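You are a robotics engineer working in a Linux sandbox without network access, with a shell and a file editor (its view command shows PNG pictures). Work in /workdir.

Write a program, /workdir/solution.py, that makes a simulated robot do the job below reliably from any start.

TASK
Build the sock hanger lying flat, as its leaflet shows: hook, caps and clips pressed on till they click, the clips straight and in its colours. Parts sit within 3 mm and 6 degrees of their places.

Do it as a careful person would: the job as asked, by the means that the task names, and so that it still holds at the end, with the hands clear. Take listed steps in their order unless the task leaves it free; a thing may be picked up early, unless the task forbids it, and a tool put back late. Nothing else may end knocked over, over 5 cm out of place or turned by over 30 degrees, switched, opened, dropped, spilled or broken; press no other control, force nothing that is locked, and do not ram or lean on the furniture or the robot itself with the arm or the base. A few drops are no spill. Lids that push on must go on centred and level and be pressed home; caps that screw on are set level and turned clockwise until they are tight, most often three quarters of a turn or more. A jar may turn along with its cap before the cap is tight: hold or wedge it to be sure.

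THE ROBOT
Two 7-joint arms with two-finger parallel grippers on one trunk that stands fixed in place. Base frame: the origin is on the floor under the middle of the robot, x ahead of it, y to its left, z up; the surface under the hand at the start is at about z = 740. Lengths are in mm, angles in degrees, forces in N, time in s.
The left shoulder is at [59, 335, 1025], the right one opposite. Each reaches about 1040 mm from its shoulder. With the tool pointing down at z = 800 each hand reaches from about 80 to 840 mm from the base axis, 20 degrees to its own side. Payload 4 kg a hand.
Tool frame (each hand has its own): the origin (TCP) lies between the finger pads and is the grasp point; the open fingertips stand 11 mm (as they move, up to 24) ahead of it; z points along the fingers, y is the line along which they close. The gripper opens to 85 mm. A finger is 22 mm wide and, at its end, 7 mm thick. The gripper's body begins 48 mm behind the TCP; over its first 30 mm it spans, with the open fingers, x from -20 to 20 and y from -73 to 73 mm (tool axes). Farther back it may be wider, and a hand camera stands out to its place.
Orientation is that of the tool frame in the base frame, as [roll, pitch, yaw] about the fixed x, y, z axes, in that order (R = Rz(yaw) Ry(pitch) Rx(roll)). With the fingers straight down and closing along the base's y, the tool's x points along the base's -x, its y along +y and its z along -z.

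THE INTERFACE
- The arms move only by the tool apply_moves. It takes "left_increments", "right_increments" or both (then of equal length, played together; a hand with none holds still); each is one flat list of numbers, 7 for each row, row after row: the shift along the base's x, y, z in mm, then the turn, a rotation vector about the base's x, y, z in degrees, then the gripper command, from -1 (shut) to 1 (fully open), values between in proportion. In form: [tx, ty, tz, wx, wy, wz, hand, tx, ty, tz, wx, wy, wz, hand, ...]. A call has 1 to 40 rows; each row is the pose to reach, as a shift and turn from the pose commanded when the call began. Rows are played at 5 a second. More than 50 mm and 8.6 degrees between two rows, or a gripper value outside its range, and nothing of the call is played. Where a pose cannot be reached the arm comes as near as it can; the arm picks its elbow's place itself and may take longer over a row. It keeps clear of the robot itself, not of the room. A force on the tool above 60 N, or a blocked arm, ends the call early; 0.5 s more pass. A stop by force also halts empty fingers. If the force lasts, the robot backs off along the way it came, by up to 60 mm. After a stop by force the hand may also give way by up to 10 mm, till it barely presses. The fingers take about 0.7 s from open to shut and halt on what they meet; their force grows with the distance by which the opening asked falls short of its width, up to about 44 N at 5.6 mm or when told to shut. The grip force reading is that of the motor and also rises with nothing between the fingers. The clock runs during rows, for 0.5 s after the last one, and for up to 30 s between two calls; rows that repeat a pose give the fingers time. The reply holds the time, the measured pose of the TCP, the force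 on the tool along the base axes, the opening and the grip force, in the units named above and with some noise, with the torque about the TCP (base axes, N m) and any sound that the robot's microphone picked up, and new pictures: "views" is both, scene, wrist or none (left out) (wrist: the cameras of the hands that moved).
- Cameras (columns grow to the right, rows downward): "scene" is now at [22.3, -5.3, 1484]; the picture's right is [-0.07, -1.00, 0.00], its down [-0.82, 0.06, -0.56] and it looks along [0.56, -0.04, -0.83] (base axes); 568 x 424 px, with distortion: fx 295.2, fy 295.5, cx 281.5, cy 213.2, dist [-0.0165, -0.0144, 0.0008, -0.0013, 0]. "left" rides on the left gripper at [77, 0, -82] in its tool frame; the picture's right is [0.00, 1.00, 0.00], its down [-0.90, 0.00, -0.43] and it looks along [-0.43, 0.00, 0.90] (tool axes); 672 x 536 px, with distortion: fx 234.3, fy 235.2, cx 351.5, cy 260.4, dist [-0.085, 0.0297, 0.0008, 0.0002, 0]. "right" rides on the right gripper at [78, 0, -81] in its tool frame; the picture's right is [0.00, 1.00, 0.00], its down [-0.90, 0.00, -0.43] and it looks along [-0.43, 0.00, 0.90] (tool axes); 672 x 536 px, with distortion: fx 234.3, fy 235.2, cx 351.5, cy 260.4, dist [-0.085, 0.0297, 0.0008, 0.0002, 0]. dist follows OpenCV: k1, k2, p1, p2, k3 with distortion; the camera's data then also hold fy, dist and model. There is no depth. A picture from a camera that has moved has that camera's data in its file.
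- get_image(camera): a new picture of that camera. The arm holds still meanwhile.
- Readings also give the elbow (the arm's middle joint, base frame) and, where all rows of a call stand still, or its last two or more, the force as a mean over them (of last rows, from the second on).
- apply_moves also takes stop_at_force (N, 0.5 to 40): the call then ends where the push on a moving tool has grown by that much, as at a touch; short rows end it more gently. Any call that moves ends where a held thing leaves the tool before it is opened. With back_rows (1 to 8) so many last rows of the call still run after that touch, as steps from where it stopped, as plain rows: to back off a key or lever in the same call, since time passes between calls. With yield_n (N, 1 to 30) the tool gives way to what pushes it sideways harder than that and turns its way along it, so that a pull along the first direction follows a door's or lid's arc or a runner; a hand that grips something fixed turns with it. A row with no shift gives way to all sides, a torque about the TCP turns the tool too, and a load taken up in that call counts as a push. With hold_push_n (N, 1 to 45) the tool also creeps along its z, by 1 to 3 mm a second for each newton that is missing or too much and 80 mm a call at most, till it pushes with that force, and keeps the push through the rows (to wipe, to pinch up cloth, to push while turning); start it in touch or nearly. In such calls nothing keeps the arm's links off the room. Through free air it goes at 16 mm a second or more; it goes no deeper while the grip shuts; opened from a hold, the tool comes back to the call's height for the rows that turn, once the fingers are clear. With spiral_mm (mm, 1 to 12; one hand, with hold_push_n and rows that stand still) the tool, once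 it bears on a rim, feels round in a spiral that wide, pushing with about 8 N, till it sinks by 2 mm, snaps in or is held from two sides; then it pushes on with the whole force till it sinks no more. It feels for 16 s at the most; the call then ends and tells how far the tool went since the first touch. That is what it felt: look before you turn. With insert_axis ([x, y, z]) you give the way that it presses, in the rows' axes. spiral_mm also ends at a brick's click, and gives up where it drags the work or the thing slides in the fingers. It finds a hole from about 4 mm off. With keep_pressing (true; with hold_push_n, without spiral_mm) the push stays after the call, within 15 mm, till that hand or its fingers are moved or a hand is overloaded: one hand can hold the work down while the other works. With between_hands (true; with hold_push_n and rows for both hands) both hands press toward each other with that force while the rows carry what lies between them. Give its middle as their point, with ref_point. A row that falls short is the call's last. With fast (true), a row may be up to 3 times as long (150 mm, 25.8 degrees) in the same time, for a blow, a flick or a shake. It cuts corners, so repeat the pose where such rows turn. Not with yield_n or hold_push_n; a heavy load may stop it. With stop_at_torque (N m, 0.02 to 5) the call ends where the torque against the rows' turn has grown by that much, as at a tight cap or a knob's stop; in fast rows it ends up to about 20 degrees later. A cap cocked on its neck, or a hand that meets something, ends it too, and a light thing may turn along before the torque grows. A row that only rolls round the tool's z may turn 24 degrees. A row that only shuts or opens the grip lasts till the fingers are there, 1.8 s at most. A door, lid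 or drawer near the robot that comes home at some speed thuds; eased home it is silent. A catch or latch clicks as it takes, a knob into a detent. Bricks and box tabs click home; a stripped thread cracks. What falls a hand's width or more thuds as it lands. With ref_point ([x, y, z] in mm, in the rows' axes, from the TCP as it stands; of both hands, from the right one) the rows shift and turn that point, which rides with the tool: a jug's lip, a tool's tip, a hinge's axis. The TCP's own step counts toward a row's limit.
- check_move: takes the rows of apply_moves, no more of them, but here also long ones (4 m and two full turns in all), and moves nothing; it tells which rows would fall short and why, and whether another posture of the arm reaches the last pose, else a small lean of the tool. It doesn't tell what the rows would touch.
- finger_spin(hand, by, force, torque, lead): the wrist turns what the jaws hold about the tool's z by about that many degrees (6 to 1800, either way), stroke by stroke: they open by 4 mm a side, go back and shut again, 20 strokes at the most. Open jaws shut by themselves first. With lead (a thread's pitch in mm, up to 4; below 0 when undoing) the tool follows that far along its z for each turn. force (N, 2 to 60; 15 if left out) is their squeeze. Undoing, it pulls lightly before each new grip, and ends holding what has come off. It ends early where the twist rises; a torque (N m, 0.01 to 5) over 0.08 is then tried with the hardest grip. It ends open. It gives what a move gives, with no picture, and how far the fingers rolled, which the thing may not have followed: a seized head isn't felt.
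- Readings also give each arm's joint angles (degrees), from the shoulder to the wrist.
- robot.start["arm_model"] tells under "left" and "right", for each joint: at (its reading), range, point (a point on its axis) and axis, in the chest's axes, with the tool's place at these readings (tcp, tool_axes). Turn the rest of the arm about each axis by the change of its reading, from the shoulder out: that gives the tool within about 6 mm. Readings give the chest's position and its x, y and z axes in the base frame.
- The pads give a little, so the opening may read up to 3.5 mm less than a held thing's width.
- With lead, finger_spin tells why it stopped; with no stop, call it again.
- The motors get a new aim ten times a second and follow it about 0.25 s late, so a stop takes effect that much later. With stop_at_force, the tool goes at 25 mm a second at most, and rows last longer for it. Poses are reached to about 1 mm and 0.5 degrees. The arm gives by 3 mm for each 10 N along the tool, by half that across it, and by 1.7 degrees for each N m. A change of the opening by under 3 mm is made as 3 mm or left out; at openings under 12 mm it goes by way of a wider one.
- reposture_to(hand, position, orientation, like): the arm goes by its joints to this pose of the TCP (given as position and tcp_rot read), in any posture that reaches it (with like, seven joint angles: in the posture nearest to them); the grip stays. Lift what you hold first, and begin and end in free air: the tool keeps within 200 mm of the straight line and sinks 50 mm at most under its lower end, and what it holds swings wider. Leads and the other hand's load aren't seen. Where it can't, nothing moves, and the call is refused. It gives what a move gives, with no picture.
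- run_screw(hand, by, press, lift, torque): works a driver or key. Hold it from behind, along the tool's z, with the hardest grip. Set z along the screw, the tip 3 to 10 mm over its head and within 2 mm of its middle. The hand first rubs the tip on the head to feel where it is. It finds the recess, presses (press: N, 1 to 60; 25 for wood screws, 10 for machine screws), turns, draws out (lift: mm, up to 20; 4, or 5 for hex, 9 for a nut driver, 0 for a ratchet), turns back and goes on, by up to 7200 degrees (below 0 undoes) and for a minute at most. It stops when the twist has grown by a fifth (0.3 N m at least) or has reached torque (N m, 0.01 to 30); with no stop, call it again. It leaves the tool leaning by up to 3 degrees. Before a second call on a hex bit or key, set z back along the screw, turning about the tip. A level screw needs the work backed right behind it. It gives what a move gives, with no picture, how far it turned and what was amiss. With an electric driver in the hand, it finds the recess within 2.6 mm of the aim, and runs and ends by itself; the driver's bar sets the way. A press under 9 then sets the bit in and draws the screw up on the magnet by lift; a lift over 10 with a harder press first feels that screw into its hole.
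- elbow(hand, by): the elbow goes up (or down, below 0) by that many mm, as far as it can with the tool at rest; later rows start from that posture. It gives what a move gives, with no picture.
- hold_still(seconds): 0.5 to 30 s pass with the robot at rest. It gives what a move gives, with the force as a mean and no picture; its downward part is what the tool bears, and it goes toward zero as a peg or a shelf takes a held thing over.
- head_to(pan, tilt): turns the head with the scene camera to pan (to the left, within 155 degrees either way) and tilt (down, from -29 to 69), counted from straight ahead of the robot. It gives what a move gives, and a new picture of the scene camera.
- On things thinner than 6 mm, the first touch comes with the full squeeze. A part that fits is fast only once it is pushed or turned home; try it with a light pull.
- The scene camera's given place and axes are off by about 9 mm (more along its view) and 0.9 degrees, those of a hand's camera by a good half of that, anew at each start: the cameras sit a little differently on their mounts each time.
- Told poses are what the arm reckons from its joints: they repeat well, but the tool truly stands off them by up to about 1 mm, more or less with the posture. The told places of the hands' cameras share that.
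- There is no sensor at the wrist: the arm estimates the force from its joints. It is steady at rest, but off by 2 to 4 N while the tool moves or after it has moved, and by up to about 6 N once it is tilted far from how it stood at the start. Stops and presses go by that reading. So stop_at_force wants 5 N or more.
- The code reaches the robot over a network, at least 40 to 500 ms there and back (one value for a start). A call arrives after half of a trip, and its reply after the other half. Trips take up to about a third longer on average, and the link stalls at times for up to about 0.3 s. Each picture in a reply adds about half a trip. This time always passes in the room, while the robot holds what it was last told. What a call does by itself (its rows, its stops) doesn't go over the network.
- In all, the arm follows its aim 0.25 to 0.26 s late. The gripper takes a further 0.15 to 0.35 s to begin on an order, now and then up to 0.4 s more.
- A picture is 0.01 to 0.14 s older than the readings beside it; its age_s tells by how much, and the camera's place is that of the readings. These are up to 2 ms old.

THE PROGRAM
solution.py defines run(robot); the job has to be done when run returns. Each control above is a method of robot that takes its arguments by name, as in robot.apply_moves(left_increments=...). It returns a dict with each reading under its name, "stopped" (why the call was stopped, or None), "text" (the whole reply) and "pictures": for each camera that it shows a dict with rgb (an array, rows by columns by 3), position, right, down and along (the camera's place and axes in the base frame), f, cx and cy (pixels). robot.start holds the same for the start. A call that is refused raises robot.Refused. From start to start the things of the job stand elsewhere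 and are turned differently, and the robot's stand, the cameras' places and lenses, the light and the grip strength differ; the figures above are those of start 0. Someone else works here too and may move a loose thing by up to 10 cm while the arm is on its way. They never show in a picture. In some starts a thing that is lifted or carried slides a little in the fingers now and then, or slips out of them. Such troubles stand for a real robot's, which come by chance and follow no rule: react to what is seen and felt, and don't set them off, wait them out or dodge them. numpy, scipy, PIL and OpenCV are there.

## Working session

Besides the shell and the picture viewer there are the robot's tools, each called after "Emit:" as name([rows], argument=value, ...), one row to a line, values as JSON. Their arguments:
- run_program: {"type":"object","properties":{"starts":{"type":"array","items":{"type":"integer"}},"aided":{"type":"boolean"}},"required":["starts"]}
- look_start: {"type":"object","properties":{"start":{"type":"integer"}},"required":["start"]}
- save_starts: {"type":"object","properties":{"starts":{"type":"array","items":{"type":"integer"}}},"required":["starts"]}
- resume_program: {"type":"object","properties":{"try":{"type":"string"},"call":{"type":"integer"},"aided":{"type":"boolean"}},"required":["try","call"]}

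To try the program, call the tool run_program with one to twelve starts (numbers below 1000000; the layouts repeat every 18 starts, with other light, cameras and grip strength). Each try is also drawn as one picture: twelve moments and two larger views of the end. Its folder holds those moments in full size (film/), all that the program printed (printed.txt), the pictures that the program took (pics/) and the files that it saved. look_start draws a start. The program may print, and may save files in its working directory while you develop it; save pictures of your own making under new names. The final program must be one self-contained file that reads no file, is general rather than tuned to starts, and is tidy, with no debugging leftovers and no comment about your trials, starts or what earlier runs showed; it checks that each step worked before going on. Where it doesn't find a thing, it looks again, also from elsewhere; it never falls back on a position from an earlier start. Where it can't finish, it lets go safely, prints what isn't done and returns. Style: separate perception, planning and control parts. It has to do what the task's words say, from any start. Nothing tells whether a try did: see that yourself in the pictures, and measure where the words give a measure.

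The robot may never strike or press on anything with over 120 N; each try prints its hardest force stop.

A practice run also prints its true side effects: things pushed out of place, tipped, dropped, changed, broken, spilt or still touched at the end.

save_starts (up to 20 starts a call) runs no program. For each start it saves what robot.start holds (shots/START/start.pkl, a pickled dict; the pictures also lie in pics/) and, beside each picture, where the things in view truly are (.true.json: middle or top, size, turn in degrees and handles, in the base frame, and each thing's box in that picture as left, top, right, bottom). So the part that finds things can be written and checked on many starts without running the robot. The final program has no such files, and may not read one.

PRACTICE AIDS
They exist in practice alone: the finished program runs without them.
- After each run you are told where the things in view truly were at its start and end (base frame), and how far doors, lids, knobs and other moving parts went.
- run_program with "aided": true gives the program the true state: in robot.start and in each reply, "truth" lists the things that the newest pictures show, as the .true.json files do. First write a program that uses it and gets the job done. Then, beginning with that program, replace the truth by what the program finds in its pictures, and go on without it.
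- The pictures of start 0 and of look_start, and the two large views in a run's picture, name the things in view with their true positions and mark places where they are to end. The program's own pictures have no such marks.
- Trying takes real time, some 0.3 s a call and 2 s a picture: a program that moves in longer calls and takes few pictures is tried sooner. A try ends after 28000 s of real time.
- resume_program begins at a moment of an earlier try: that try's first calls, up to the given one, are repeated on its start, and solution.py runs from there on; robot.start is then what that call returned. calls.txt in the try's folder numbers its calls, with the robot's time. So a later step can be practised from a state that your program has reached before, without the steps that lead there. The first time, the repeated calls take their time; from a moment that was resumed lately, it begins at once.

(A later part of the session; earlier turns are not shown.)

View /workdir/v/e090.png

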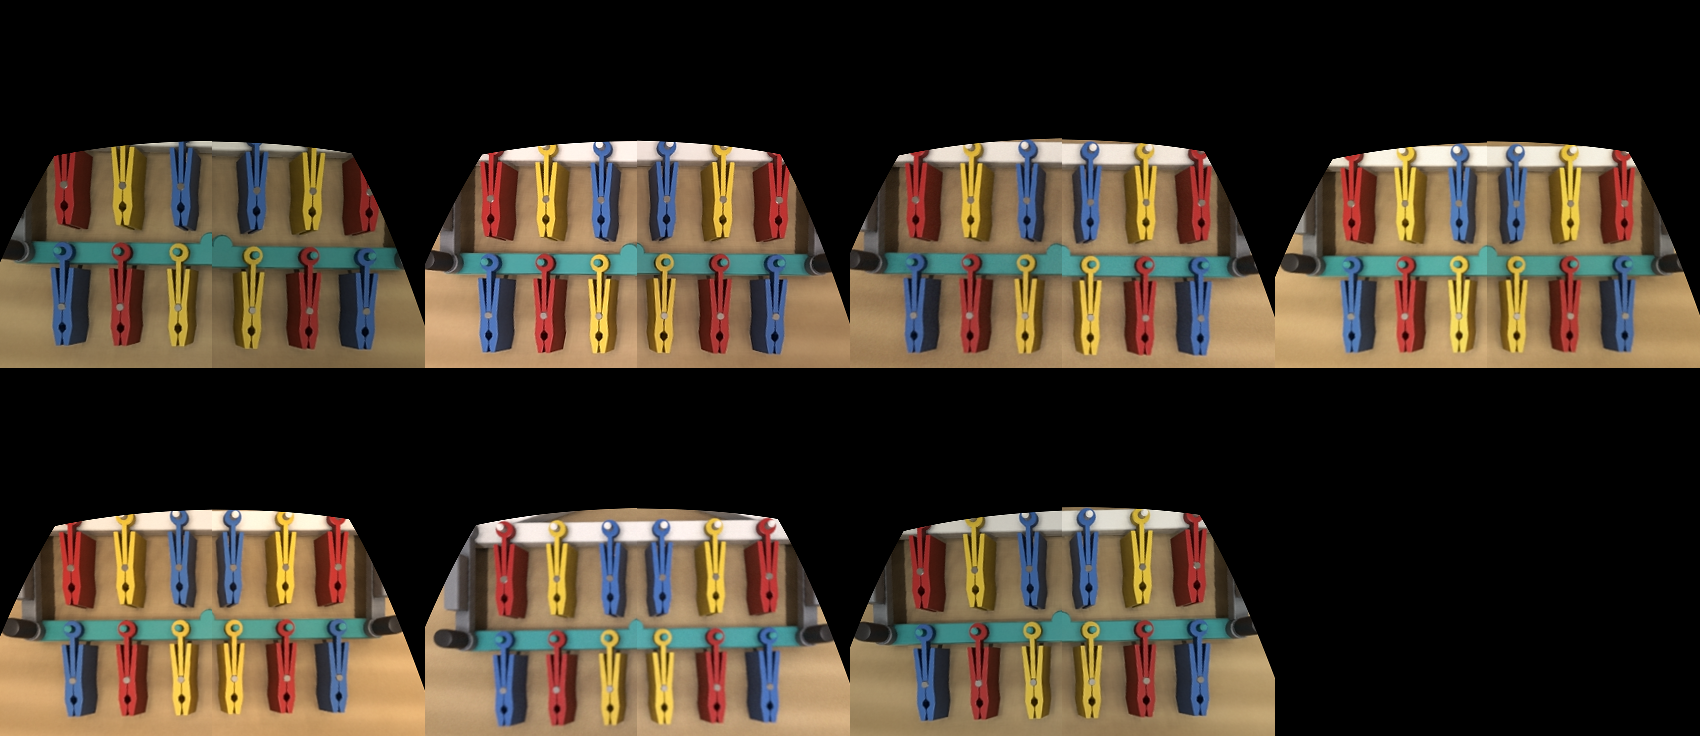

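Emit:
run_program(starts=[236,237,238,239,242,243,90007])

```text
start 236: the program ran to its end; ended at 962 s after 599 calls; force stops 0; side effects: none; picture: runs/091_start236/film.png
truly, at the start (base frame, mm): white hanger frame middle [615.0, 35.0, 760.0], turned -90.0 degrees; teal hanger bar middle [429.0, 35.0, 760.0], turned -90.0 degrees; grey hanger link middle [711.0, 188.0, 755.0], turned -14.0 degrees; grey hanger link middle [815.0, -351.0, 746.0], turned -5.0 degrees; teal hanger hook middle [629.0, -239.0, 756.0], turned 13.0 degrees; black press cap middle [641.0, 290.0, 755.0], turned 59.0 degrees; black press cap middle [607.0, 302.0, 755.0], turned -156.0 degrees; black press cap middle [672.0, -116.0, 755.0], turned -80.0 degrees; black press cap middle [758.0, -257.0, 746.0], turned -96.0 degrees; red hanger clip middle [439.0, 369.0, 756.0], turned 169.0 degrees; yellow hanger clip middle [396.0, -184.0, 756.0], turned 110.0 degrees; blue hanger clip middle [436.0, 258.0, 756.0], turned -98.0 degrees; blue hanger clip middle [504.0, -11.0, 756.0], turned 67.0 degrees; yellow hanger clip middle [564.0, -408.0, 755.0], turned 1.0 degrees; red hanger clip middle [567.0, 484.0, 754.0], turned -129.0 degrees; blue hanger clip middle [520.0, -298.0, 756.0], turned 176.0 degrees
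truly, at the end (base frame, mm): white hanger frame middle [627.0, 37.0, 760.0], turned -90.0 degrees; teal hanger bar middle [510.0, 37.0, 761.0], turned -90.0 degrees; grey hanger link middle [553.0, 186.0, 766.0], turned -90.0 degrees; grey hanger link middle [554.0, -113.0, 766.0], turned -90.0 degrees; teal hanger hook middle [685.0, 38.0, 756.0], turned -89.0 degrees; black press cap middle [600.0, 187.0, 770.0], turned 59.0 degrees; black press cap middle [505.0, 187.0, 770.0], turned -156.0 degrees; black press cap middle [602.0, -113.0, 770.0], turned -79.0 degrees; black press cap middle [506.0, -113.0, 770.0], turned -97.0 degrees; red hanger clip middle [471.0, 105.0, 756.0], turned -89.0 degrees; yellow hanger clip middle [567.0, 106.0, 756.0], turned -90.0 degrees; blue hanger clip middle [471.0, 151.0, 756.0], turned -90.0 degrees; blue hanger clip middle [568.0, 13.0, 756.0], turned -89.0 degrees; yellow hanger clip middle [472.0, 13.0, 756.0], turned -90.0 degrees; red hanger clip middle [472.0, -33.0, 756.0], turned -89.0 degrees; blue hanger clip middle [567.0, 59.0, 756.0], turned -89.0 degrees
Trouble: the teal bar has moved
Trouble: the red clip has slipped out of the fingers
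The sock hanger is built.

start 237: the program ran to its end; ended at 1102 s after 618 calls; force stops 0; side effects: none; picture: runs/091_start237/film.png
truly, at the start (base frame, mm): white hanger frame middle [666.0, 85.0, 760.0], turned -90.0 degrees; teal hanger bar middle [488.0, 124.0, 760.0], turned -89.0 degrees; grey hanger link middle [763.0, 501.0, 755.0], turned 147.0 degrees; grey hanger link middle [850.0, -178.0, 746.0], turned -66.0 degrees; teal hanger hook middle [725.0, -259.0, 756.0], turned -23.0 degrees; black press cap middle [807.0, 179.0, 746.0], turned -172.0 degrees; black press cap middle [730.0, 288.0, 755.0], turned 8.0 degrees; black press cap middle [663.0, -229.0, 755.0], turned -169.0 degrees; black press cap middle [808.0, -357.0, 746.0], turned -81.0 degrees; red hanger clip middle [457.0, 415.0, 756.0], turned -1.0 degrees; yellow hanger clip middle [546.0, 152.0, 756.0], turned 158.0 degrees; blue hanger clip middle [636.0, 312.0, 756.0], turned 123.0 degrees; blue hanger clip middle [498.0, -137.0, 756.0], turned -77.0 degrees; yellow hanger clip middle [441.0, -331.0, 756.0], turned -133.0 degrees; red hanger clip middle [580.0, 460.0, 756.0], turned -90.0 degrees; blue hanger clip middle [493.0, -77.0, 756.0], turned 106.0 degrees
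truly, at the end (base frame, mm): white hanger frame middle [677.0, 87.0, 760.0], turned -90.0 degrees; teal hanger bar middle [560.0, 87.0, 761.0], turned -89.0 degrees; grey hanger link middle [603.0, 236.0, 766.0], turned 91.0 degrees; grey hanger link middle [605.0, -63.0, 766.0], turned -90.0 degrees; teal hanger hook middle [735.0, 87.0, 756.0], turned -91.0 degrees; black press cap middle [554.0, 237.0, 770.0], turned -170.0 degrees; black press cap middle [651.0, 237.0, 770.0], turned 9.0 degrees; black press cap middle [653.0, -63.0, 770.0], turned -169.0 degrees; black press cap middle [557.0, -63.0, 770.0], turned -67.0 degrees; red hanger clip middle [619.0, -28.0, 756.0], turned -89.0 degrees; yellow hanger clip middle [618.0, 18.0, 756.0], turned -90.0 degrees; blue hanger clip middle [521.0, 201.0, 756.0], turned -89.0 degrees; blue hanger clip middle [618.0, 64.0, 756.0], turned -90.0 degrees; yellow hanger clip middle [522.0, 63.0, 756.0], turned -90.0 degrees; red hanger clip middle [521.0, 155.0, 756.0], turned -89.0 degrees; blue hanger clip middle [618.0, 110.0, 756.0], turned -90.0 degrees
The sock hanger is built.

start 238: the program ran to its end; ended at 1157 s after 622 calls; force stops 0; side effects: none; picture: runs/091_start238/film.png
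truly, at the start (base frame, mm): white hanger frame middle [617.0, -57.0, 760.0], turned -89.0 degrees; teal hanger bar middle [411.0, -45.0, 760.0], turned -104.0 degrees; grey hanger link middle [772.0, 266.0, 751.0], turned 69.0 degrees; grey hanger link middle [774.0, -408.0, 751.0], turned 144.0 degrees; teal hanger hook middle [648.0, -283.0, 756.0], turned -125.0 degrees; black press cap middle [672.0, 319.0, 755.0], turned -108.0 degrees; black press cap middle [691.0, 192.0, 755.0], turned 61.0 degrees; black press cap middle [759.0, -277.0, 746.0], turned 106.0 degrees; black press cap middle [696.0, -352.0, 755.0], turned 34.0 degrees; red hanger clip middle [527.0, 382.0, 756.0], turned -48.0 degrees; yellow hanger clip middle [521.0, -217.0, 756.0], turned 23.0 degrees; blue hanger clip middle [500.0, 279.0, 756.0], turned -92.0 degrees; blue hanger clip middle [545.0, -318.0, 756.0], turned 101.0 degrees; yellow hanger clip middle [417.0, -256.0, 756.0], turned -81.0 degrees; red hanger clip middle [522.0, 315.0, 756.0], turned -89.0 degrees; blue hanger clip middle [565.0, -460.0, 756.0], turned -30.0 degrees
truly, at the end (base frame, mm): white hanger frame middle [625.0, -54.0, 760.0], turned -88.0 degrees; teal hanger bar middle [508.0, -58.0, 761.0], turned -88.0 degrees; grey hanger link middle [546.0, 93.0, 766.0], turned 92.0 degrees; grey hanger link middle [557.0, -206.0, 766.0], turned -88.0 degrees; teal hanger hook middle [683.0, -52.0, 756.0], turned -87.0 degrees; black press cap middle [498.0, 91.0, 770.0], turned -104.0 degrees; black press cap middle [594.0, 95.0, 770.0], turned 64.0 degrees; black press cap middle [509.0, -208.0, 770.0], turned -103.0 degrees; black press cap middle [606.0, -205.0, 770.0], turned 37.0 degrees; red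 hanger clip middle [472.0, -129.0, 756.0], turned -88.0 degrees; yellow hanger clip middle [563.0, 12.0, 756.0], turned -88.0 degrees; blue hanger clip middle [474.0, -175.0, 756.0], turned -88.0 degrees; blue hanger clip middle [567.0, -79.0, 756.0], turned -88.0 degrees; yellow hanger clip middle [569.0, -125.0, 756.0], turned -88.0 degrees; red hanger clip middle [467.0, 9.0, 756.0], turned -88.0 degrees; blue hanger clip middle [565.0, -34.0, 756.0], turned -87.0 degrees
Trouble: the yellow clip has moved
Trouble: the fingers met something at the blue clip
The sock hanger is built.

start 239: the program ran to its end; ended at 941 s after 585 calls; force stops 0; side effects: none; picture: runs/091_start239/film.png
truly, at the start (base frame, mm): white hanger frame middle [715.0, -65.0, 760.0], turned -90.0 degrees; teal hanger bar middle [529.0, -65.0, 760.0], turned -90.0 degrees; grey hanger link middle [728.0, 356.0, 755.0], turned 84.0 degrees; grey hanger link middle [854.0, -494.0, 748.0], turned 1.0 degrees; teal hanger hook middle [765.0, -315.0, 756.0], turned -90.0 degrees; black press cap middle [817.0, 60.0, 755.0], turned -173.0 degrees; black press cap middle [857.0, 241.0, 746.0], turned 101.0 degrees; black press cap middle [858.0, -234.0, 746.0], turned 110.0 degrees; black press cap middle [730.0, -390.0, 755.0], turned -90.0 degrees; red hanger clip middle [618.0, 107.0, 756.0], turned -180.0 degrees; yellow hanger clip middle [642.0, -464.0, 756.0], turned -74.0 degrees; blue hanger clip middle [559.0, 304.0, 756.0], turned -9.0 degrees; blue hanger clip middle [663.0, -318.0, 756.0], turned -98.0 degrees; yellow hanger clip middle [531.0, -510.0, 756.0], turned -178.0 degrees; red hanger clip middle [694.0, 285.0, 756.0], turned -60.0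 degrees; blue hanger clip middle [514.0, -323.0, 756.0], turned -48.0 degrees
truly, at the end (base frame, mm): white hanger frame middle [728.0, -67.0, 760.0], turned -90.0 degrees; teal hanger bar middle [611.0, -65.0, 761.0], turned -90.0 degrees; grey hanger link middle [656.0, 84.0, 766.0], turned 90.0 degrees; grey hanger link middle [653.0, -216.0, 766.0], turned 89.0 degrees; teal hanger hook middle [786.0, -67.0, 756.0], turned -90.0 degrees; black press cap middle [704.0, 84.0, 770.0], turned -173.0 degrees; black press cap middle [607.0, 85.0, 770.0], turned 101.0 degrees; black press cap middle [701.0, -216.0, 770.0], turned 109.0 degrees; black press cap middle [605.0, -215.0, 770.0], turned -91.0 degrees; red hanger clip middle [572.0, -134.0, 756.0], turned -90.0 degrees; yellow hanger clip middle [572.0, -88.0, 756.0], turned -91.0 degrees; blue hanger clip middle [669.0, -43.0, 756.0], turned -90.0 degrees; blue hanger clip middle [572.0, -180.0, 756.0], turned -91.0 degrees; yellow hanger clip middle [573.0, -43.0, 756.0], turned -90.0 degrees; red hanger clip middle [669.0, 49.0, 756.0], turned -90.0 degrees; blue hanger clip middle [573.0, 49.0, 756.0], turned -90.0 degrees
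Trouble: the red clip has moved
The sock hanger is built.

start 242: the program ran to its end; ended at 1294 s after 671 calls; force stops 0; side effects: none; picture: runs/091_start242/film.png
truly, at the start (base frame, mm): white hanger frame middle [615.0, 85.0, 760.0], turned -90.0 degrees; teal hanger bar middle [429.0, 85.0, 760.0], turned -90.0 degrees; grey hanger link middle [715.0, 518.0, 755.0], turned -49.0 degrees; grey hanger link middle [889.0, -176.0, 746.0], turned 50.0 degrees; teal hanger hook middle [739.0, -117.0, 754.0], turned -5.0 degrees; black press cap middle [705.0, 324.0, 755.0], turned -147.0 degrees; black press cap middle [621.0, 492.0, 755.0], turned 2.0 degrees; black press cap middle [661.0, -201.0, 755.0], turned -111.0 degrees; black press cap middle [618.0, -281.0, 755.0], turned 113.0 degrees; red hanger clip middle [527.0, 458.0, 756.0], turned 101.0 degrees; yellow hanger clip middle [417.0, -115.0, 756.0], turned 111.0 degrees; blue hanger clip middle [393.0, 304.0, 757.0], turned -84.0 degrees; blue hanger clip middle [530.0, -265.0, 756.0], turned 33.0 degrees; yellow hanger clip middle [450.0, -381.0, 749.0], turned -2.0 degrees; red hanger clip middle [408.0, 538.0, 747.0], turned -80.0 degrees; blue hanger clip middle [543.0, -162.0, 756.0], turned 125.0 degrees
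truly, at the end (base frame, mm): white hanger frame middle [626.0, 84.0, 760.0], turned -89.0 degrees; teal hanger bar middle [509.0, 81.0, 761.0], turned -89.0 degrees; grey hanger link middle [550.0, 232.0, 766.0], turned -89.0 degrees; grey hanger link middle [555.0, -67.0, 766.0], turned -89.0 degrees; teal hanger hook middle [684.0, 86.0, 756.0], turned -87.0 degrees; black press cap middle [598.0, 233.0, 770.0], turned -145.0 degrees; black press cap middle [502.0, 231.0, 770.0], turned 3.0 degrees; black press cap middle [603.0, -67.0, 770.0], turned -79.0 degrees; black press cap middle [506.0, -69.0, 770.0], turned 114.0 degrees; red hanger clip middle [469.0, 150.0, 756.0], turned -89.0 degrees; yellow hanger clip middle [568.0, 14.0, 756.0], turned -89.0 degrees; blue hanger clip middle [472.0, -34.0, 756.0], turned -89.0 degrees; blue hanger clip middle [566.0, 106.0, 756.0], turned -89.0 degrees; yellow hanger clip middle [471.0, 58.0, 756.0], turned -89.0 degrees; red hanger clip middle [471.0, 12.0, 756.0], turned -89.0 degrees; blue hanger clip middle [567.0, 59.0, 756.0], turned -89.0 degrees
Trouble: the fingers missed the teal hook
Trouble: the part for the bar's clip 3 is held badly
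Trouble: the red clip has slipped out of the fingers
The sock hanger is built.

start 243: the program ran to its end; ended at 982 s after 632 calls; force stops 0; side effects: none; picture: runs/091_start243/film.png
truly, at the start (base frame, mm): white hanger frame middle [616.0, 35.0, 760.0], turned -90.0 degrees; teal hanger bar middle [357.0, 76.0, 751.0], turned 94.0 degrees; grey hanger link middle [610.0, 417.0, 755.0], turned 48.0 degrees; grey hanger link middle [738.0, -342.0, 753.0], turned -169.0 degrees; teal hanger hook middle [716.0, -49.0, 756.0], turned 163.0 degrees; black press cap middle [753.0, 235.0, 746.0], turned -172.0 degrees; black press cap middle [698.0, 182.0, 755.0], turned 29.0 degrees; black press cap middle [650.0, -192.0, 755.0], turned 168.0 degrees; black press cap middle [707.0, -167.0, 755.0], turned 118.0 degrees; red hanger clip middle [428.0, 398.0, 756.0], turned -78.0 degrees; yellow hanger clip middle [480.0, 44.0, 756.0], turned 140.0 degrees; blue hanger clip middle [414.0, 289.0, 756.0], turned -46.0 degrees; blue hanger clip middle [427.0, -239.0, 756.0], turned -166.0 degrees; yellow hanger clip middle [433.0, -337.0, 756.0], turned -71.0 degrees; red hanger clip middle [520.0, 128.0, 756.0], turned 112.0 degrees; blue hanger clip middle [510.0, -83.0, 756.0], turned -27.0 degrees
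truly, at the end (base frame, mm): white hanger frame middle [628.0, 32.0, 760.0], turned -91.0 degrees; teal hanger bar middle [510.0, 33.0, 761.0], turned -90.0 degrees; grey hanger link middle [556.0, 182.0, 766.0], turned 90.0 degrees; grey hanger link middle [553.0, -118.0, 766.0], turned -91.0 degrees; teal hanger hook middle [686.0, 32.0, 756.0], turned -89.0 degrees; black press cap middle [507.0, 183.0, 770.0], turned -12.0 degrees; black press cap middle [604.0, 182.0, 770.0], turned -22.0 degrees; black press cap middle [601.0, -118.0, 770.0], turned 166.0 degrees; black press cap middle [505.0, -117.0, 770.0], turned 117.0 degrees; red hanger clip middle [567.0, -83.0, 756.0], turned -91.0 degrees; yellow hanger clip middle [472.0, 10.0, 756.0], turned -91.0 degrees; blue hanger clip middle [569.0, 55.0, 756.0], turned -90.0 degrees; blue hanger clip middle [473.0, 148.0, 756.0], turned -90.0 degrees; yellow hanger clip middle [472.0, 56.0, 756.0], turned -90.0 degrees; red hanger clip middle [472.0, -36.0, 756.0], turned -91.0 degrees; blue hanger clip middle [471.0, -82.0, 756.0], turned -91.0 degrees
Trouble: the black cap has slipped out of the fingers
The sock hanger is built.

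start 90007: the program ran to its end; ended at 2375 s after 1450 calls; force stops 0; side effects: sh clip9 on the floor; picture: runs/091_start90007/film.png
truly, at the start (base frame, mm): white hanger frame middle [665.0, 35.0, 760.0], turned -90.0 degrees; teal hanger bar middle [524.0, 2.0, 760.0], turned 91.0 degrees; grey hanger link middle [737.0, 262.0, 755.0], turned 166.0 degrees; grey hanger link middle [735.0, -201.0, 755.0], turned 69.0 degrees; teal hanger hook middle [758.0, -83.0, 756.0], turned 168.0 degrees; black press cap middle [807.0, 393.0, 746.0], turned 89.0 degrees; black press cap middle [743.0, 61.0, 755.0], turned -126.0 degrees; black press cap middle [699.0, -327.0, 755.0], turned 136.0 degrees; black press cap middle [832.0, -281.0, 746.0], turned 37.0 degrees; red hanger clip middle [469.0, 129.0, 756.0], turned 6.0 degrees; yellow hanger clip middle [471.0, -191.0, 756.0], turned -6.0 degrees; blue hanger clip middle [461.0, 461.0, 756.0], turned -130.0 degrees; blue hanger clip middle [580.0, -270.0, 756.0], turned -90.0 degrees; yellow hanger clip middle [481.0, -411.0, 755.0], turned 7.0 degrees; red hanger clip middle [597.0, 235.0, 756.0], turned -85.0 degrees; blue hanger clip middle [646.0, -181.0, 756.0], turned 172.0 degrees
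truly, at the end (base frame, mm): white hanger frame middle [676.0, 34.0, 760.0], turned -90.0 degrees; teal hanger bar middle [559.0, 35.0, 761.0], turned -90.0 degrees; grey hanger link middle [604.0, 184.0, 766.0], turned 89.0 degrees; grey hanger link middle [602.0, -116.0, 766.0], turned 89.0 degrees; teal hanger hook middle [734.0, 33.0, 756.0], turned -90.0 degrees; black press cap middle [556.0, 185.0, 770.0], turned 89.0 degrees; black press cap middle [651.0, 184.0, 770.0], turned -127.0 degrees; black press cap middle [650.0, -116.0, 770.0], turned 135.0 degrees; black press cap middle [554.0, -115.0, 770.0], turned 39.0 degrees; red hanger clip middle [616.0, -81.0, 756.0], turned -90.0 degrees; yellow hanger clip middle [616.0, -35.0, 756.0], turned -90.0 degrees; blue hanger clip middle [522.0, 150.0, 756.0], turned -90.0 degrees; blue hanger clip middle [520.0, -80.0, 756.0], turned -91.0 degrees; yellow hanger clip middle [521.0, 12.0, 756.0], turned -90.0 degrees; red hanger clip middle [617.0, 149.0, 756.0], turned -90.0 degrees; blue hanger clip middle [616.0, 11.0, 756.0], turned -90.0 degrees
Trouble: the red clip has slipped out of the fingers
Trouble: the fingers met something at the blue clip
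Trouble: the yellow clip has slipped out of the fingers
Trouble: no yellow clip can be found and taken
Trouble: no yellow clip can be found and taken
Trouble: no yellow clip can be found and taken
Trouble: no yellow clip can be found and taken
Trouble: no yellow clip can be found and taken
Trouble: no yellow clip can be found and taken
Trouble: no yellow clip can be found and taken
Trouble: no yellow clip can be found and taken
Trouble: no yellow clip can be found and taken
Trouble: no yellow clip can be found and taken
Trouble: no yellow clip can be found and taken
Trouble: no yellow clip can be found and taken
Trouble: no yellow clip can be found and taken
Trouble: no yellow clip can be found and taken
Trouble: no yellow clip can be found and taken
Trouble: no yellow clip can be found and taken
Trouble: no yellow clip can be found and taken
Trouble: no yellow clip can be found and taken
Trouble: no yellow clip can be found and taken
Trouble: no yellow clip can be found and taken
Trouble: no yellow clip can be found and taken
Trouble: no yellow clip can be found and taken
Trouble: no yellow clip can be found and taken
Stopped: too much went wrong
Not done: the bar's clip 3
```

```bash
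cd /workdir && cmp solution.py final_v6.py && echo same && ls runs/091_start90007 && tail -60 runs/091_start90007/printed.txt && python3 t_end.py e091.png runs/091_*
```

```text
same
calls.txt
film
film.png
pics
printed.txt
solution.py
Trouble: the red clip has slipped out of the fingers
Trouble: the fingers met something at the blue clip
Trouble: the yellow clip has slipped out of the fingers
Trouble: no yellow clip can be found and taken
Trouble: no yellow clip can be found and taken
Trouble: no yellow clip can be found and taken
Trouble: no yellow clip can be found and taken
Trouble: no yellow clip can be found and taken
Trouble: no yellow clip can be found and taken
Trouble: no yellow clip can be found and taken
Trouble: no yellow clip can be found and taken
Trouble: no yellow clip can be found and taken
Trouble: no yellow clip can be found and taken
Trouble: no yellow clip can be found and taken
Trouble: no yellow clip can be found and taken
Trouble: no yellow clip can be found and taken
Trouble: no yellow clip can be found and taken
Trouble: no yellow clip can be found and taken
Trouble: no yellow clip can be found and taken
Trouble: no yellow clip can be found and taken
Trouble: no yellow clip can be found and taken
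Trouble: no yellow clip can be found and taken
Trouble: no yellow clip can be found and taken
Trouble: no yellow clip can be found and taken
Trouble: no yellow clip can be found and taken
Trouble: no yellow clip can be found and taken
Stopped: too much went wrong
Not done: the bar's clip 3
```

View /workdir/v/e091.png

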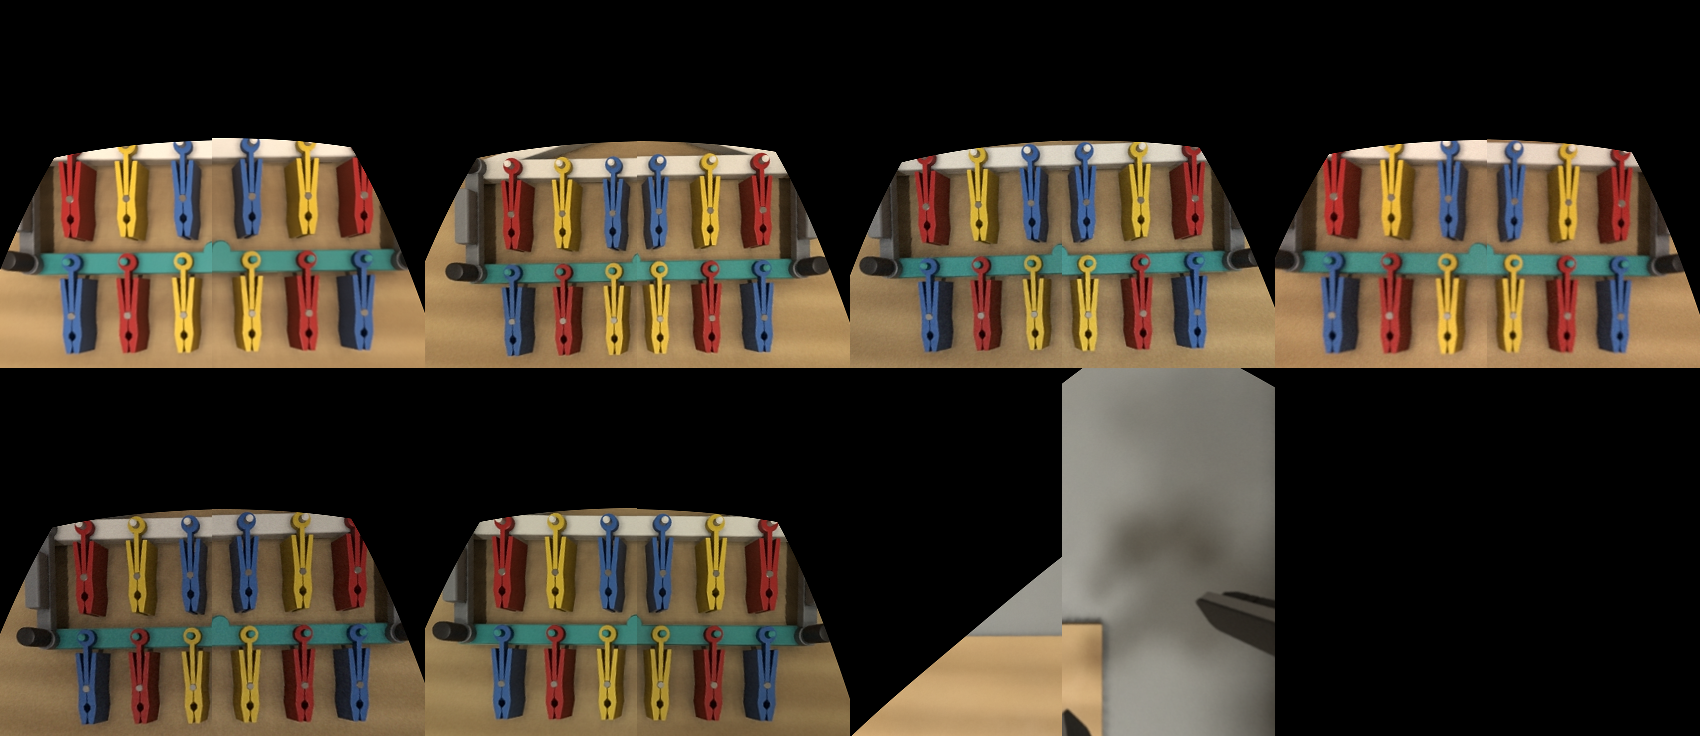

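```bash
cd /workdir && wc -l runs/091_start90007/calls.txt && ls runs/091_start90007/pics | wc -l && grep -n -i "left the tool\|thud\|slip\|leaves" runs/091_start90007/calls.txt | cut -c1-300 | head; head -5 runs/091_start90007/calls.txt | cut -c1-400
```

```text
1450 runs/091_start90007/calls.txt
1036
1 5.1 s apply_moves
2 6.4 s apply_moves
3 8.9 s reposture_to
4 9.2 s get_image
5 14.2 s apply_moves
```

```bash
cd /workdir && awk '{print $4}' runs/091_start90007/calls.txt | sort | uniq -c; grep -n head_to runs/091_start90007/calls.txt | head -20; ls runs/091_start90007/pics | grep png | tr '\n' ' ' | cut -c1-6000; cat sheet.py
```

```text
    872 apply_moves
    515 get_image
     63 reposture_to
000_left.png 000_right.png 000_scene.png 005_right.png 010_left.png 015_left.png 018_left.png 020_left.png 023_left.png 025_left.png 028_left.png 030_left.png 036_right.png 038_right.png 041_right.png 044_right.png 046_right.png 049_right.png 051_right.png 054_right.png 057_right.png 060_right.png 066_left.png 068_left.png 074_left.png 082_left.png 084_left.png 090_left.png 097_left.png 1001_right.png 1003_right.png 1006_right.png 1008_right.png 100_left.png 1012_left.png 1014_left.png 1016_left.png 1018_left.png 1020_left.png 1023_left.png 1025_left.png 1027_left.png 1029_left.png 1033_right.png 1035_right.png 1037_right.png 1039_right.png 1041_right.png 1043_right.png 1046_right.png 1048_right.png 1052_left.png 1054_left.png 1056_left.png 1058_left.png 105_right.png 1060_left.png 1062_left.png 1064_left.png 1066_left.png 1068_left.png 1072_right.png 1074_right.png 1076_right.png 1079_right.png 107_right.png 1081_right.png 1083_right.png 1086_right.png 1088_right.png 1092_left.png 1094_left.png 1096_left.png 1098_left.png 1100_left.png 1102_left.png 1104_left.png 1106_left.png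 1108_left.png 1112_right.png 1114_right.png 1116_right.png 1118_right.png 1120_right.png 1122_right.png 1125_right.png 1127_right.png 1131_left.png 1133_left.png 1135_left.png 1137_left.png 1140_left.png 1142_left.png 1144_left.png 1146_left.png 1148_left.png 1152_right.png 1154_right.png 1156_right.png 1158_right.png 1160_right.png 1162_right.png 1165_right.png 1167_right.png 1171_left.png 1173_left.png 1175_left.png 1177_left.png 1179_left.png 117_right.png 1181_left.png 1183_left.png 1185_left.png 1187_left.png 1191_right.png 1193_right.png 1195_right.png 1197_right.png 1199_right.png 1201_right.png 1205_right.png 1207_right.png 1211_left.png 1213_left.png 1215_left.png 1217_left.png 1219_left.png 1221_left.png 1223_left.png 1225_left.png 1227_left.png 1231_right.png 1233_right.png 1235_right.png 1237_right.png 1239_right.png 1241_right.png 1244_right.png 1246_right.png 1250_left.png 1252_left.png 1254_left.png 1256_left.png 1258_left.png 1260_left.png 1262_left.png 1264_left.png 1266_left.png 126_right.png 1271_right.png 1273_right.png 1275_right.png 1277_right.png 1279_right.png 1281_right.png 1284_right.png 1286_right.png 128_right.png 1290_left.png 1292_left.png 1294_left.png 1296_left.png 1298_left.png 1300_left.png 1302_left.png 1304_left.png 1306_left.png 1310_right.png 1312_right.png 1314_right.png 1316_right.png 1318_right.png 1320_right.png 1323_right.png 1325_right.png 1329_left.png 1331_left.png 1333_left.png 1336_left.png 1338_left.png 133_right.png 1340_left.png 1342_left.png 1344_left.png 1346_left.png 1350_right.png 1352_right.png 1354_right.png 1356_right.png 1358_right.png 1360_right.png 1363_right.png 1365_right.png 1369_left.png 136_right.png 1371_left.png 1373_left.png 1375_left.png 1377_left.png 1379_left.png 1381_left.png 1383_left.png 1385_left.png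 1389_right.png 1391_right.png 1393_right.png 1395_right.png 1397_right.png 1399_right.png 1402_right.png 1404_right.png 1409_left.png 1411_left.png 1413_left.png 1415_left.png 1417_left.png 1419_left.png 1421_left.png 1423_left.png 1425_left.png 1429_right.png 1431_right.png 1433_right.png 1435_right.png 1437_right.png 1439_right.png 143_right.png 1442_right.png 1444_right.png 1448_left.png 1450_left.png 1452_left.png 1454_left.png 1456_left.png 1458_left.png 145_right.png 1460_left.png 1462_left.png 1464_left.png 1468_right.png 1470_right.png 1472_right.png 1474_right.png 1476_right.png 1478_right.png 1481_right.png 1483_right.png 1488_left.png 1490_left.png 1492_left.png 1494_left.png 1496_left.png 1498_left.png 1500_left.png 1502_left.png 1504_left.png 1508_right.png 1510_right.png 1512_right.png 1514_right.png 1516_right.png 1518_right.png 151_right.png 162_left.png 171_left.png 173_left.png 176_left.png 182_left.png 189_left.png 191_left.png 193_left.png 199_left.png 211_left.png 215_right.png 217_right.png 223_right.png 229_right.png 231_right.png 237_right.png 249_right.png 251_right.png 253_right.png 258_right.png 269_right.png 271_right.png 273_right.png 279_right.png 289_right.png 294_left.png 296_left.png 301_left.png 313_left.png 315_left.png 317_left.png 322_left.png 333_left.png 335_left.png 337_left.png 342_left.png 353_left.png 355_left.png 357_left.png 362_left.png 374_left.png 376_left.png 378_left.png 383_left.png 394_left.png 396_left.png 398_left.png 403_left.png 414_left.png 418_right.png 420_right.png 425_right.png 436_right.png 440_right.png 442_right.png 447_right.png 458_right.png 460_right.png 462_right.png 468_right.png 470_right.png 474_right.png 476_right.png 482_right.png 492_right.png 496_left.png 498_left.png 504_left.png 515_left.png 517_left.png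 519_left.png 527_left.png 529_left.png 534_left.png 536_left.png 541_left.png 552_left.png 554_left.png 559_right.png 561_right.png 566_right.png 572_right.png 574_right.png 579_right.png 590_right.png 592_right.png 594_right.png 599_right.png 609_right.png 613_left.png 615_left.png 617_left.png 620_left.png 622_left.png 624_left.png 626_left.png 628_left.png 630_left.png 634_right.png 636_right.png 638_right.png 640_right.png 642_right.png 644_right.png 647_right.png 649_right.png 653_left.png 655_left.png 658_left.png 660_left.png 662_left.png 664_left.png 666_left.png 668_left.png 670_left.png 674_right.png 676_right.png 678_right.png 680_right.png 682_right.png 684_right.png 687_right.png 689_right.png 693_left.png 695_left.png 698_left.png 700_left.png 702_left.png 704_left.png 706_left.png 708_left.png 710_left.png 714_right.png 716_right.png 718_right.png 720_right.png 722_right.png 724_right.png 727_right.png 729_right.png 733_left.png 736_left.png 738_left.png 740_left.png 742_left.png 744_left.png 746_left.png 748_left.png 750_left.png 754_right.png 756_right.png 758_right.png 760_right.png 762_right.png 764_right.png 767_right.png 769_right.png 773_left.png 776_left.png 778_left.png 780_left.png 782_left.png 784_left.png 786_left.png 788_left.png 790_left.p
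import sys,glob,json,numpy as np,cv2
from PIL import Image
d=sorted(glob.glob(f'runs/*{sys.argv[2]}*'))[-1]; ims=[]; sc=float(sys.argv[3]); k=int(2.6/sc)
for n in sys.argv[4:]:
    f=glob.glob(f'{d}/pics/{int(n):03d}_*.png')[0]; p=json.load(open(f[:-4]+'.json'))
    im=cv2.resize(np.array(Image.open(f).convert('RGB')),None,fx=sc,fy=sc,interpolation=cv2.INTER_AREA)
    ims.append(cv2.putText(im,f.split('/')[-1][:-4]+' '+str(np.round(p['position']).astype(int)),(3,15),0,.5,(0,255,0),1))
ims+=[ims[0]*0]*(-len(ims)%k)
Image.fromarray(np.vstack([np.hstack(ims[i:i+k]) for i in range(0,len(ims),k)])).save('v/'+sys.argv[1])
```

View /workdir/runs/091_start90007/film.png

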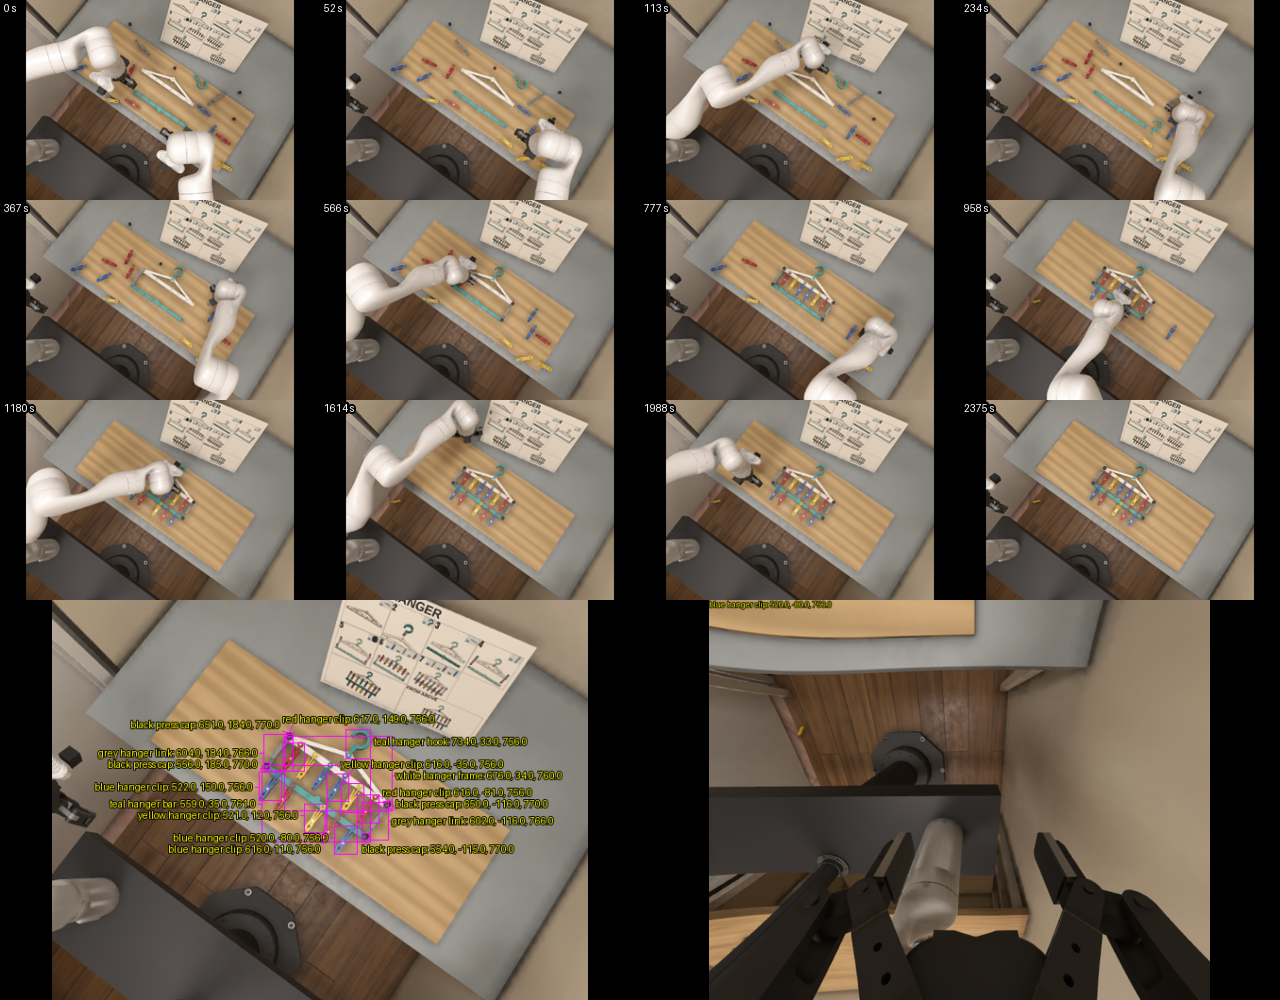

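```bash
cd /workdir && python3 sheet.py s1.png 091_start90007 0.65 496 498 504 515 517 519 527 529 534 536 541 552 554 && sed -n '455,540p' runs/091_start90007/calls.txt | tr '\n' ';'; cat runs/091_start90007/pics/519_left.json
```

```text
455 821.7 s apply_moves;456 823.6 s apply_moves;457 826.1 s apply_moves;458 827.5 s apply_moves;459 829.8 s apply_moves;460 832.1 s apply_moves;461 833.5 s apply_moves;462 835.4 s apply_moves;463 837.2 s apply_moves;464 837.4 s get_image;465 840.6 s apply_moves;466 840.9 s get_image;467 843.3 s apply_moves;468 843.5 s get_image;469 845.7 s apply_moves;470 847.4 s apply_moves;471 849.6 s apply_moves;472 851.1 s apply_moves;473 852.1 s apply_moves;474 853.2 s apply_moves;475 856.0 s apply_moves;476 856.2 s get_image;477 858.9 s apply_moves;478 859.1 s get_image;479 860.7 s apply_moves;480 863.0 s reposture_to;481 865.4 s apply_moves;482 865.6 s get_image;483 867.8 s apply_moves;484 868.0 s get_image;485 870.3 s apply_moves;486 871.8 s apply_moves;487 873.8 s apply_moves;488 876.7 s apply_moves;489 876.9 s get_image;490 878.2 s apply_moves;491 879.4 s apply_moves;492 881.1 s apply_moves;493 883.6 s apply_moves;494 885.0 s apply_moves;495 887.3 s apply_moves;496 889.6 s apply_moves;497 891.1 s apply_moves;498 893.1 s apply_moves;499 894.8 s apply_moves;500 895.0 s get_image;501 901.2 s apply_moves;502 901.4 s get_image;503 905.9 s apply_moves;504 908.7 s reposture_to;505 912.4 s apply_moves;506 912.6 s get_image;507 915.0 s apply_moves;508 915.3 s get_image;509 917.7 s apply_moves;510 919.2 s apply_moves;511 921.4 s apply_moves;512 925.1 s apply_moves;513 925.4 s get_image;514 926.9 s apply_moves;515 929.0 s apply_moves;516 930.4 s apply_moves;517 932.3 s apply_moves;518 934.1 s apply_moves;519 934.4 s get_image;520 936.6 s apply_moves;521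 936.8 s get_image;522 939.1 s apply_moves;523 940.6 s apply_moves;524 942.6 s apply_moves;525 945.2 s apply_moves;526 945.4 s get_image;527 946.7 s apply_moves;528 947.8 s apply_moves;529 950.4 s apply_moves;530 951.7 s apply_moves;531 954.0 s apply_moves;532 956.3 s apply_moves;533 957.6 s apply_moves;534 959.5 s apply_moves;535 961.3 s apply_moves;536 961.5 s get_image;537 964.3 s apply_moves;538 964.5 s get_image;539 966.7 s apply_moves;540 966.9 s get_image;{"position": [441.0, 180.1, 889.4], "right": [-0.9238, -0.3828, 0.001], "down": [-0.365, 0.8818, 0.2987], "along": [-0.1152, 0.2756, -0.9543], "f": 234.3, "cx": 351.5, "cy": 260.4, "fy": 235.2, "dist": [-0.085, 0.0297, 0.0008, 0.0002, 0], "model": "radial", "age_s": 0.025}
```

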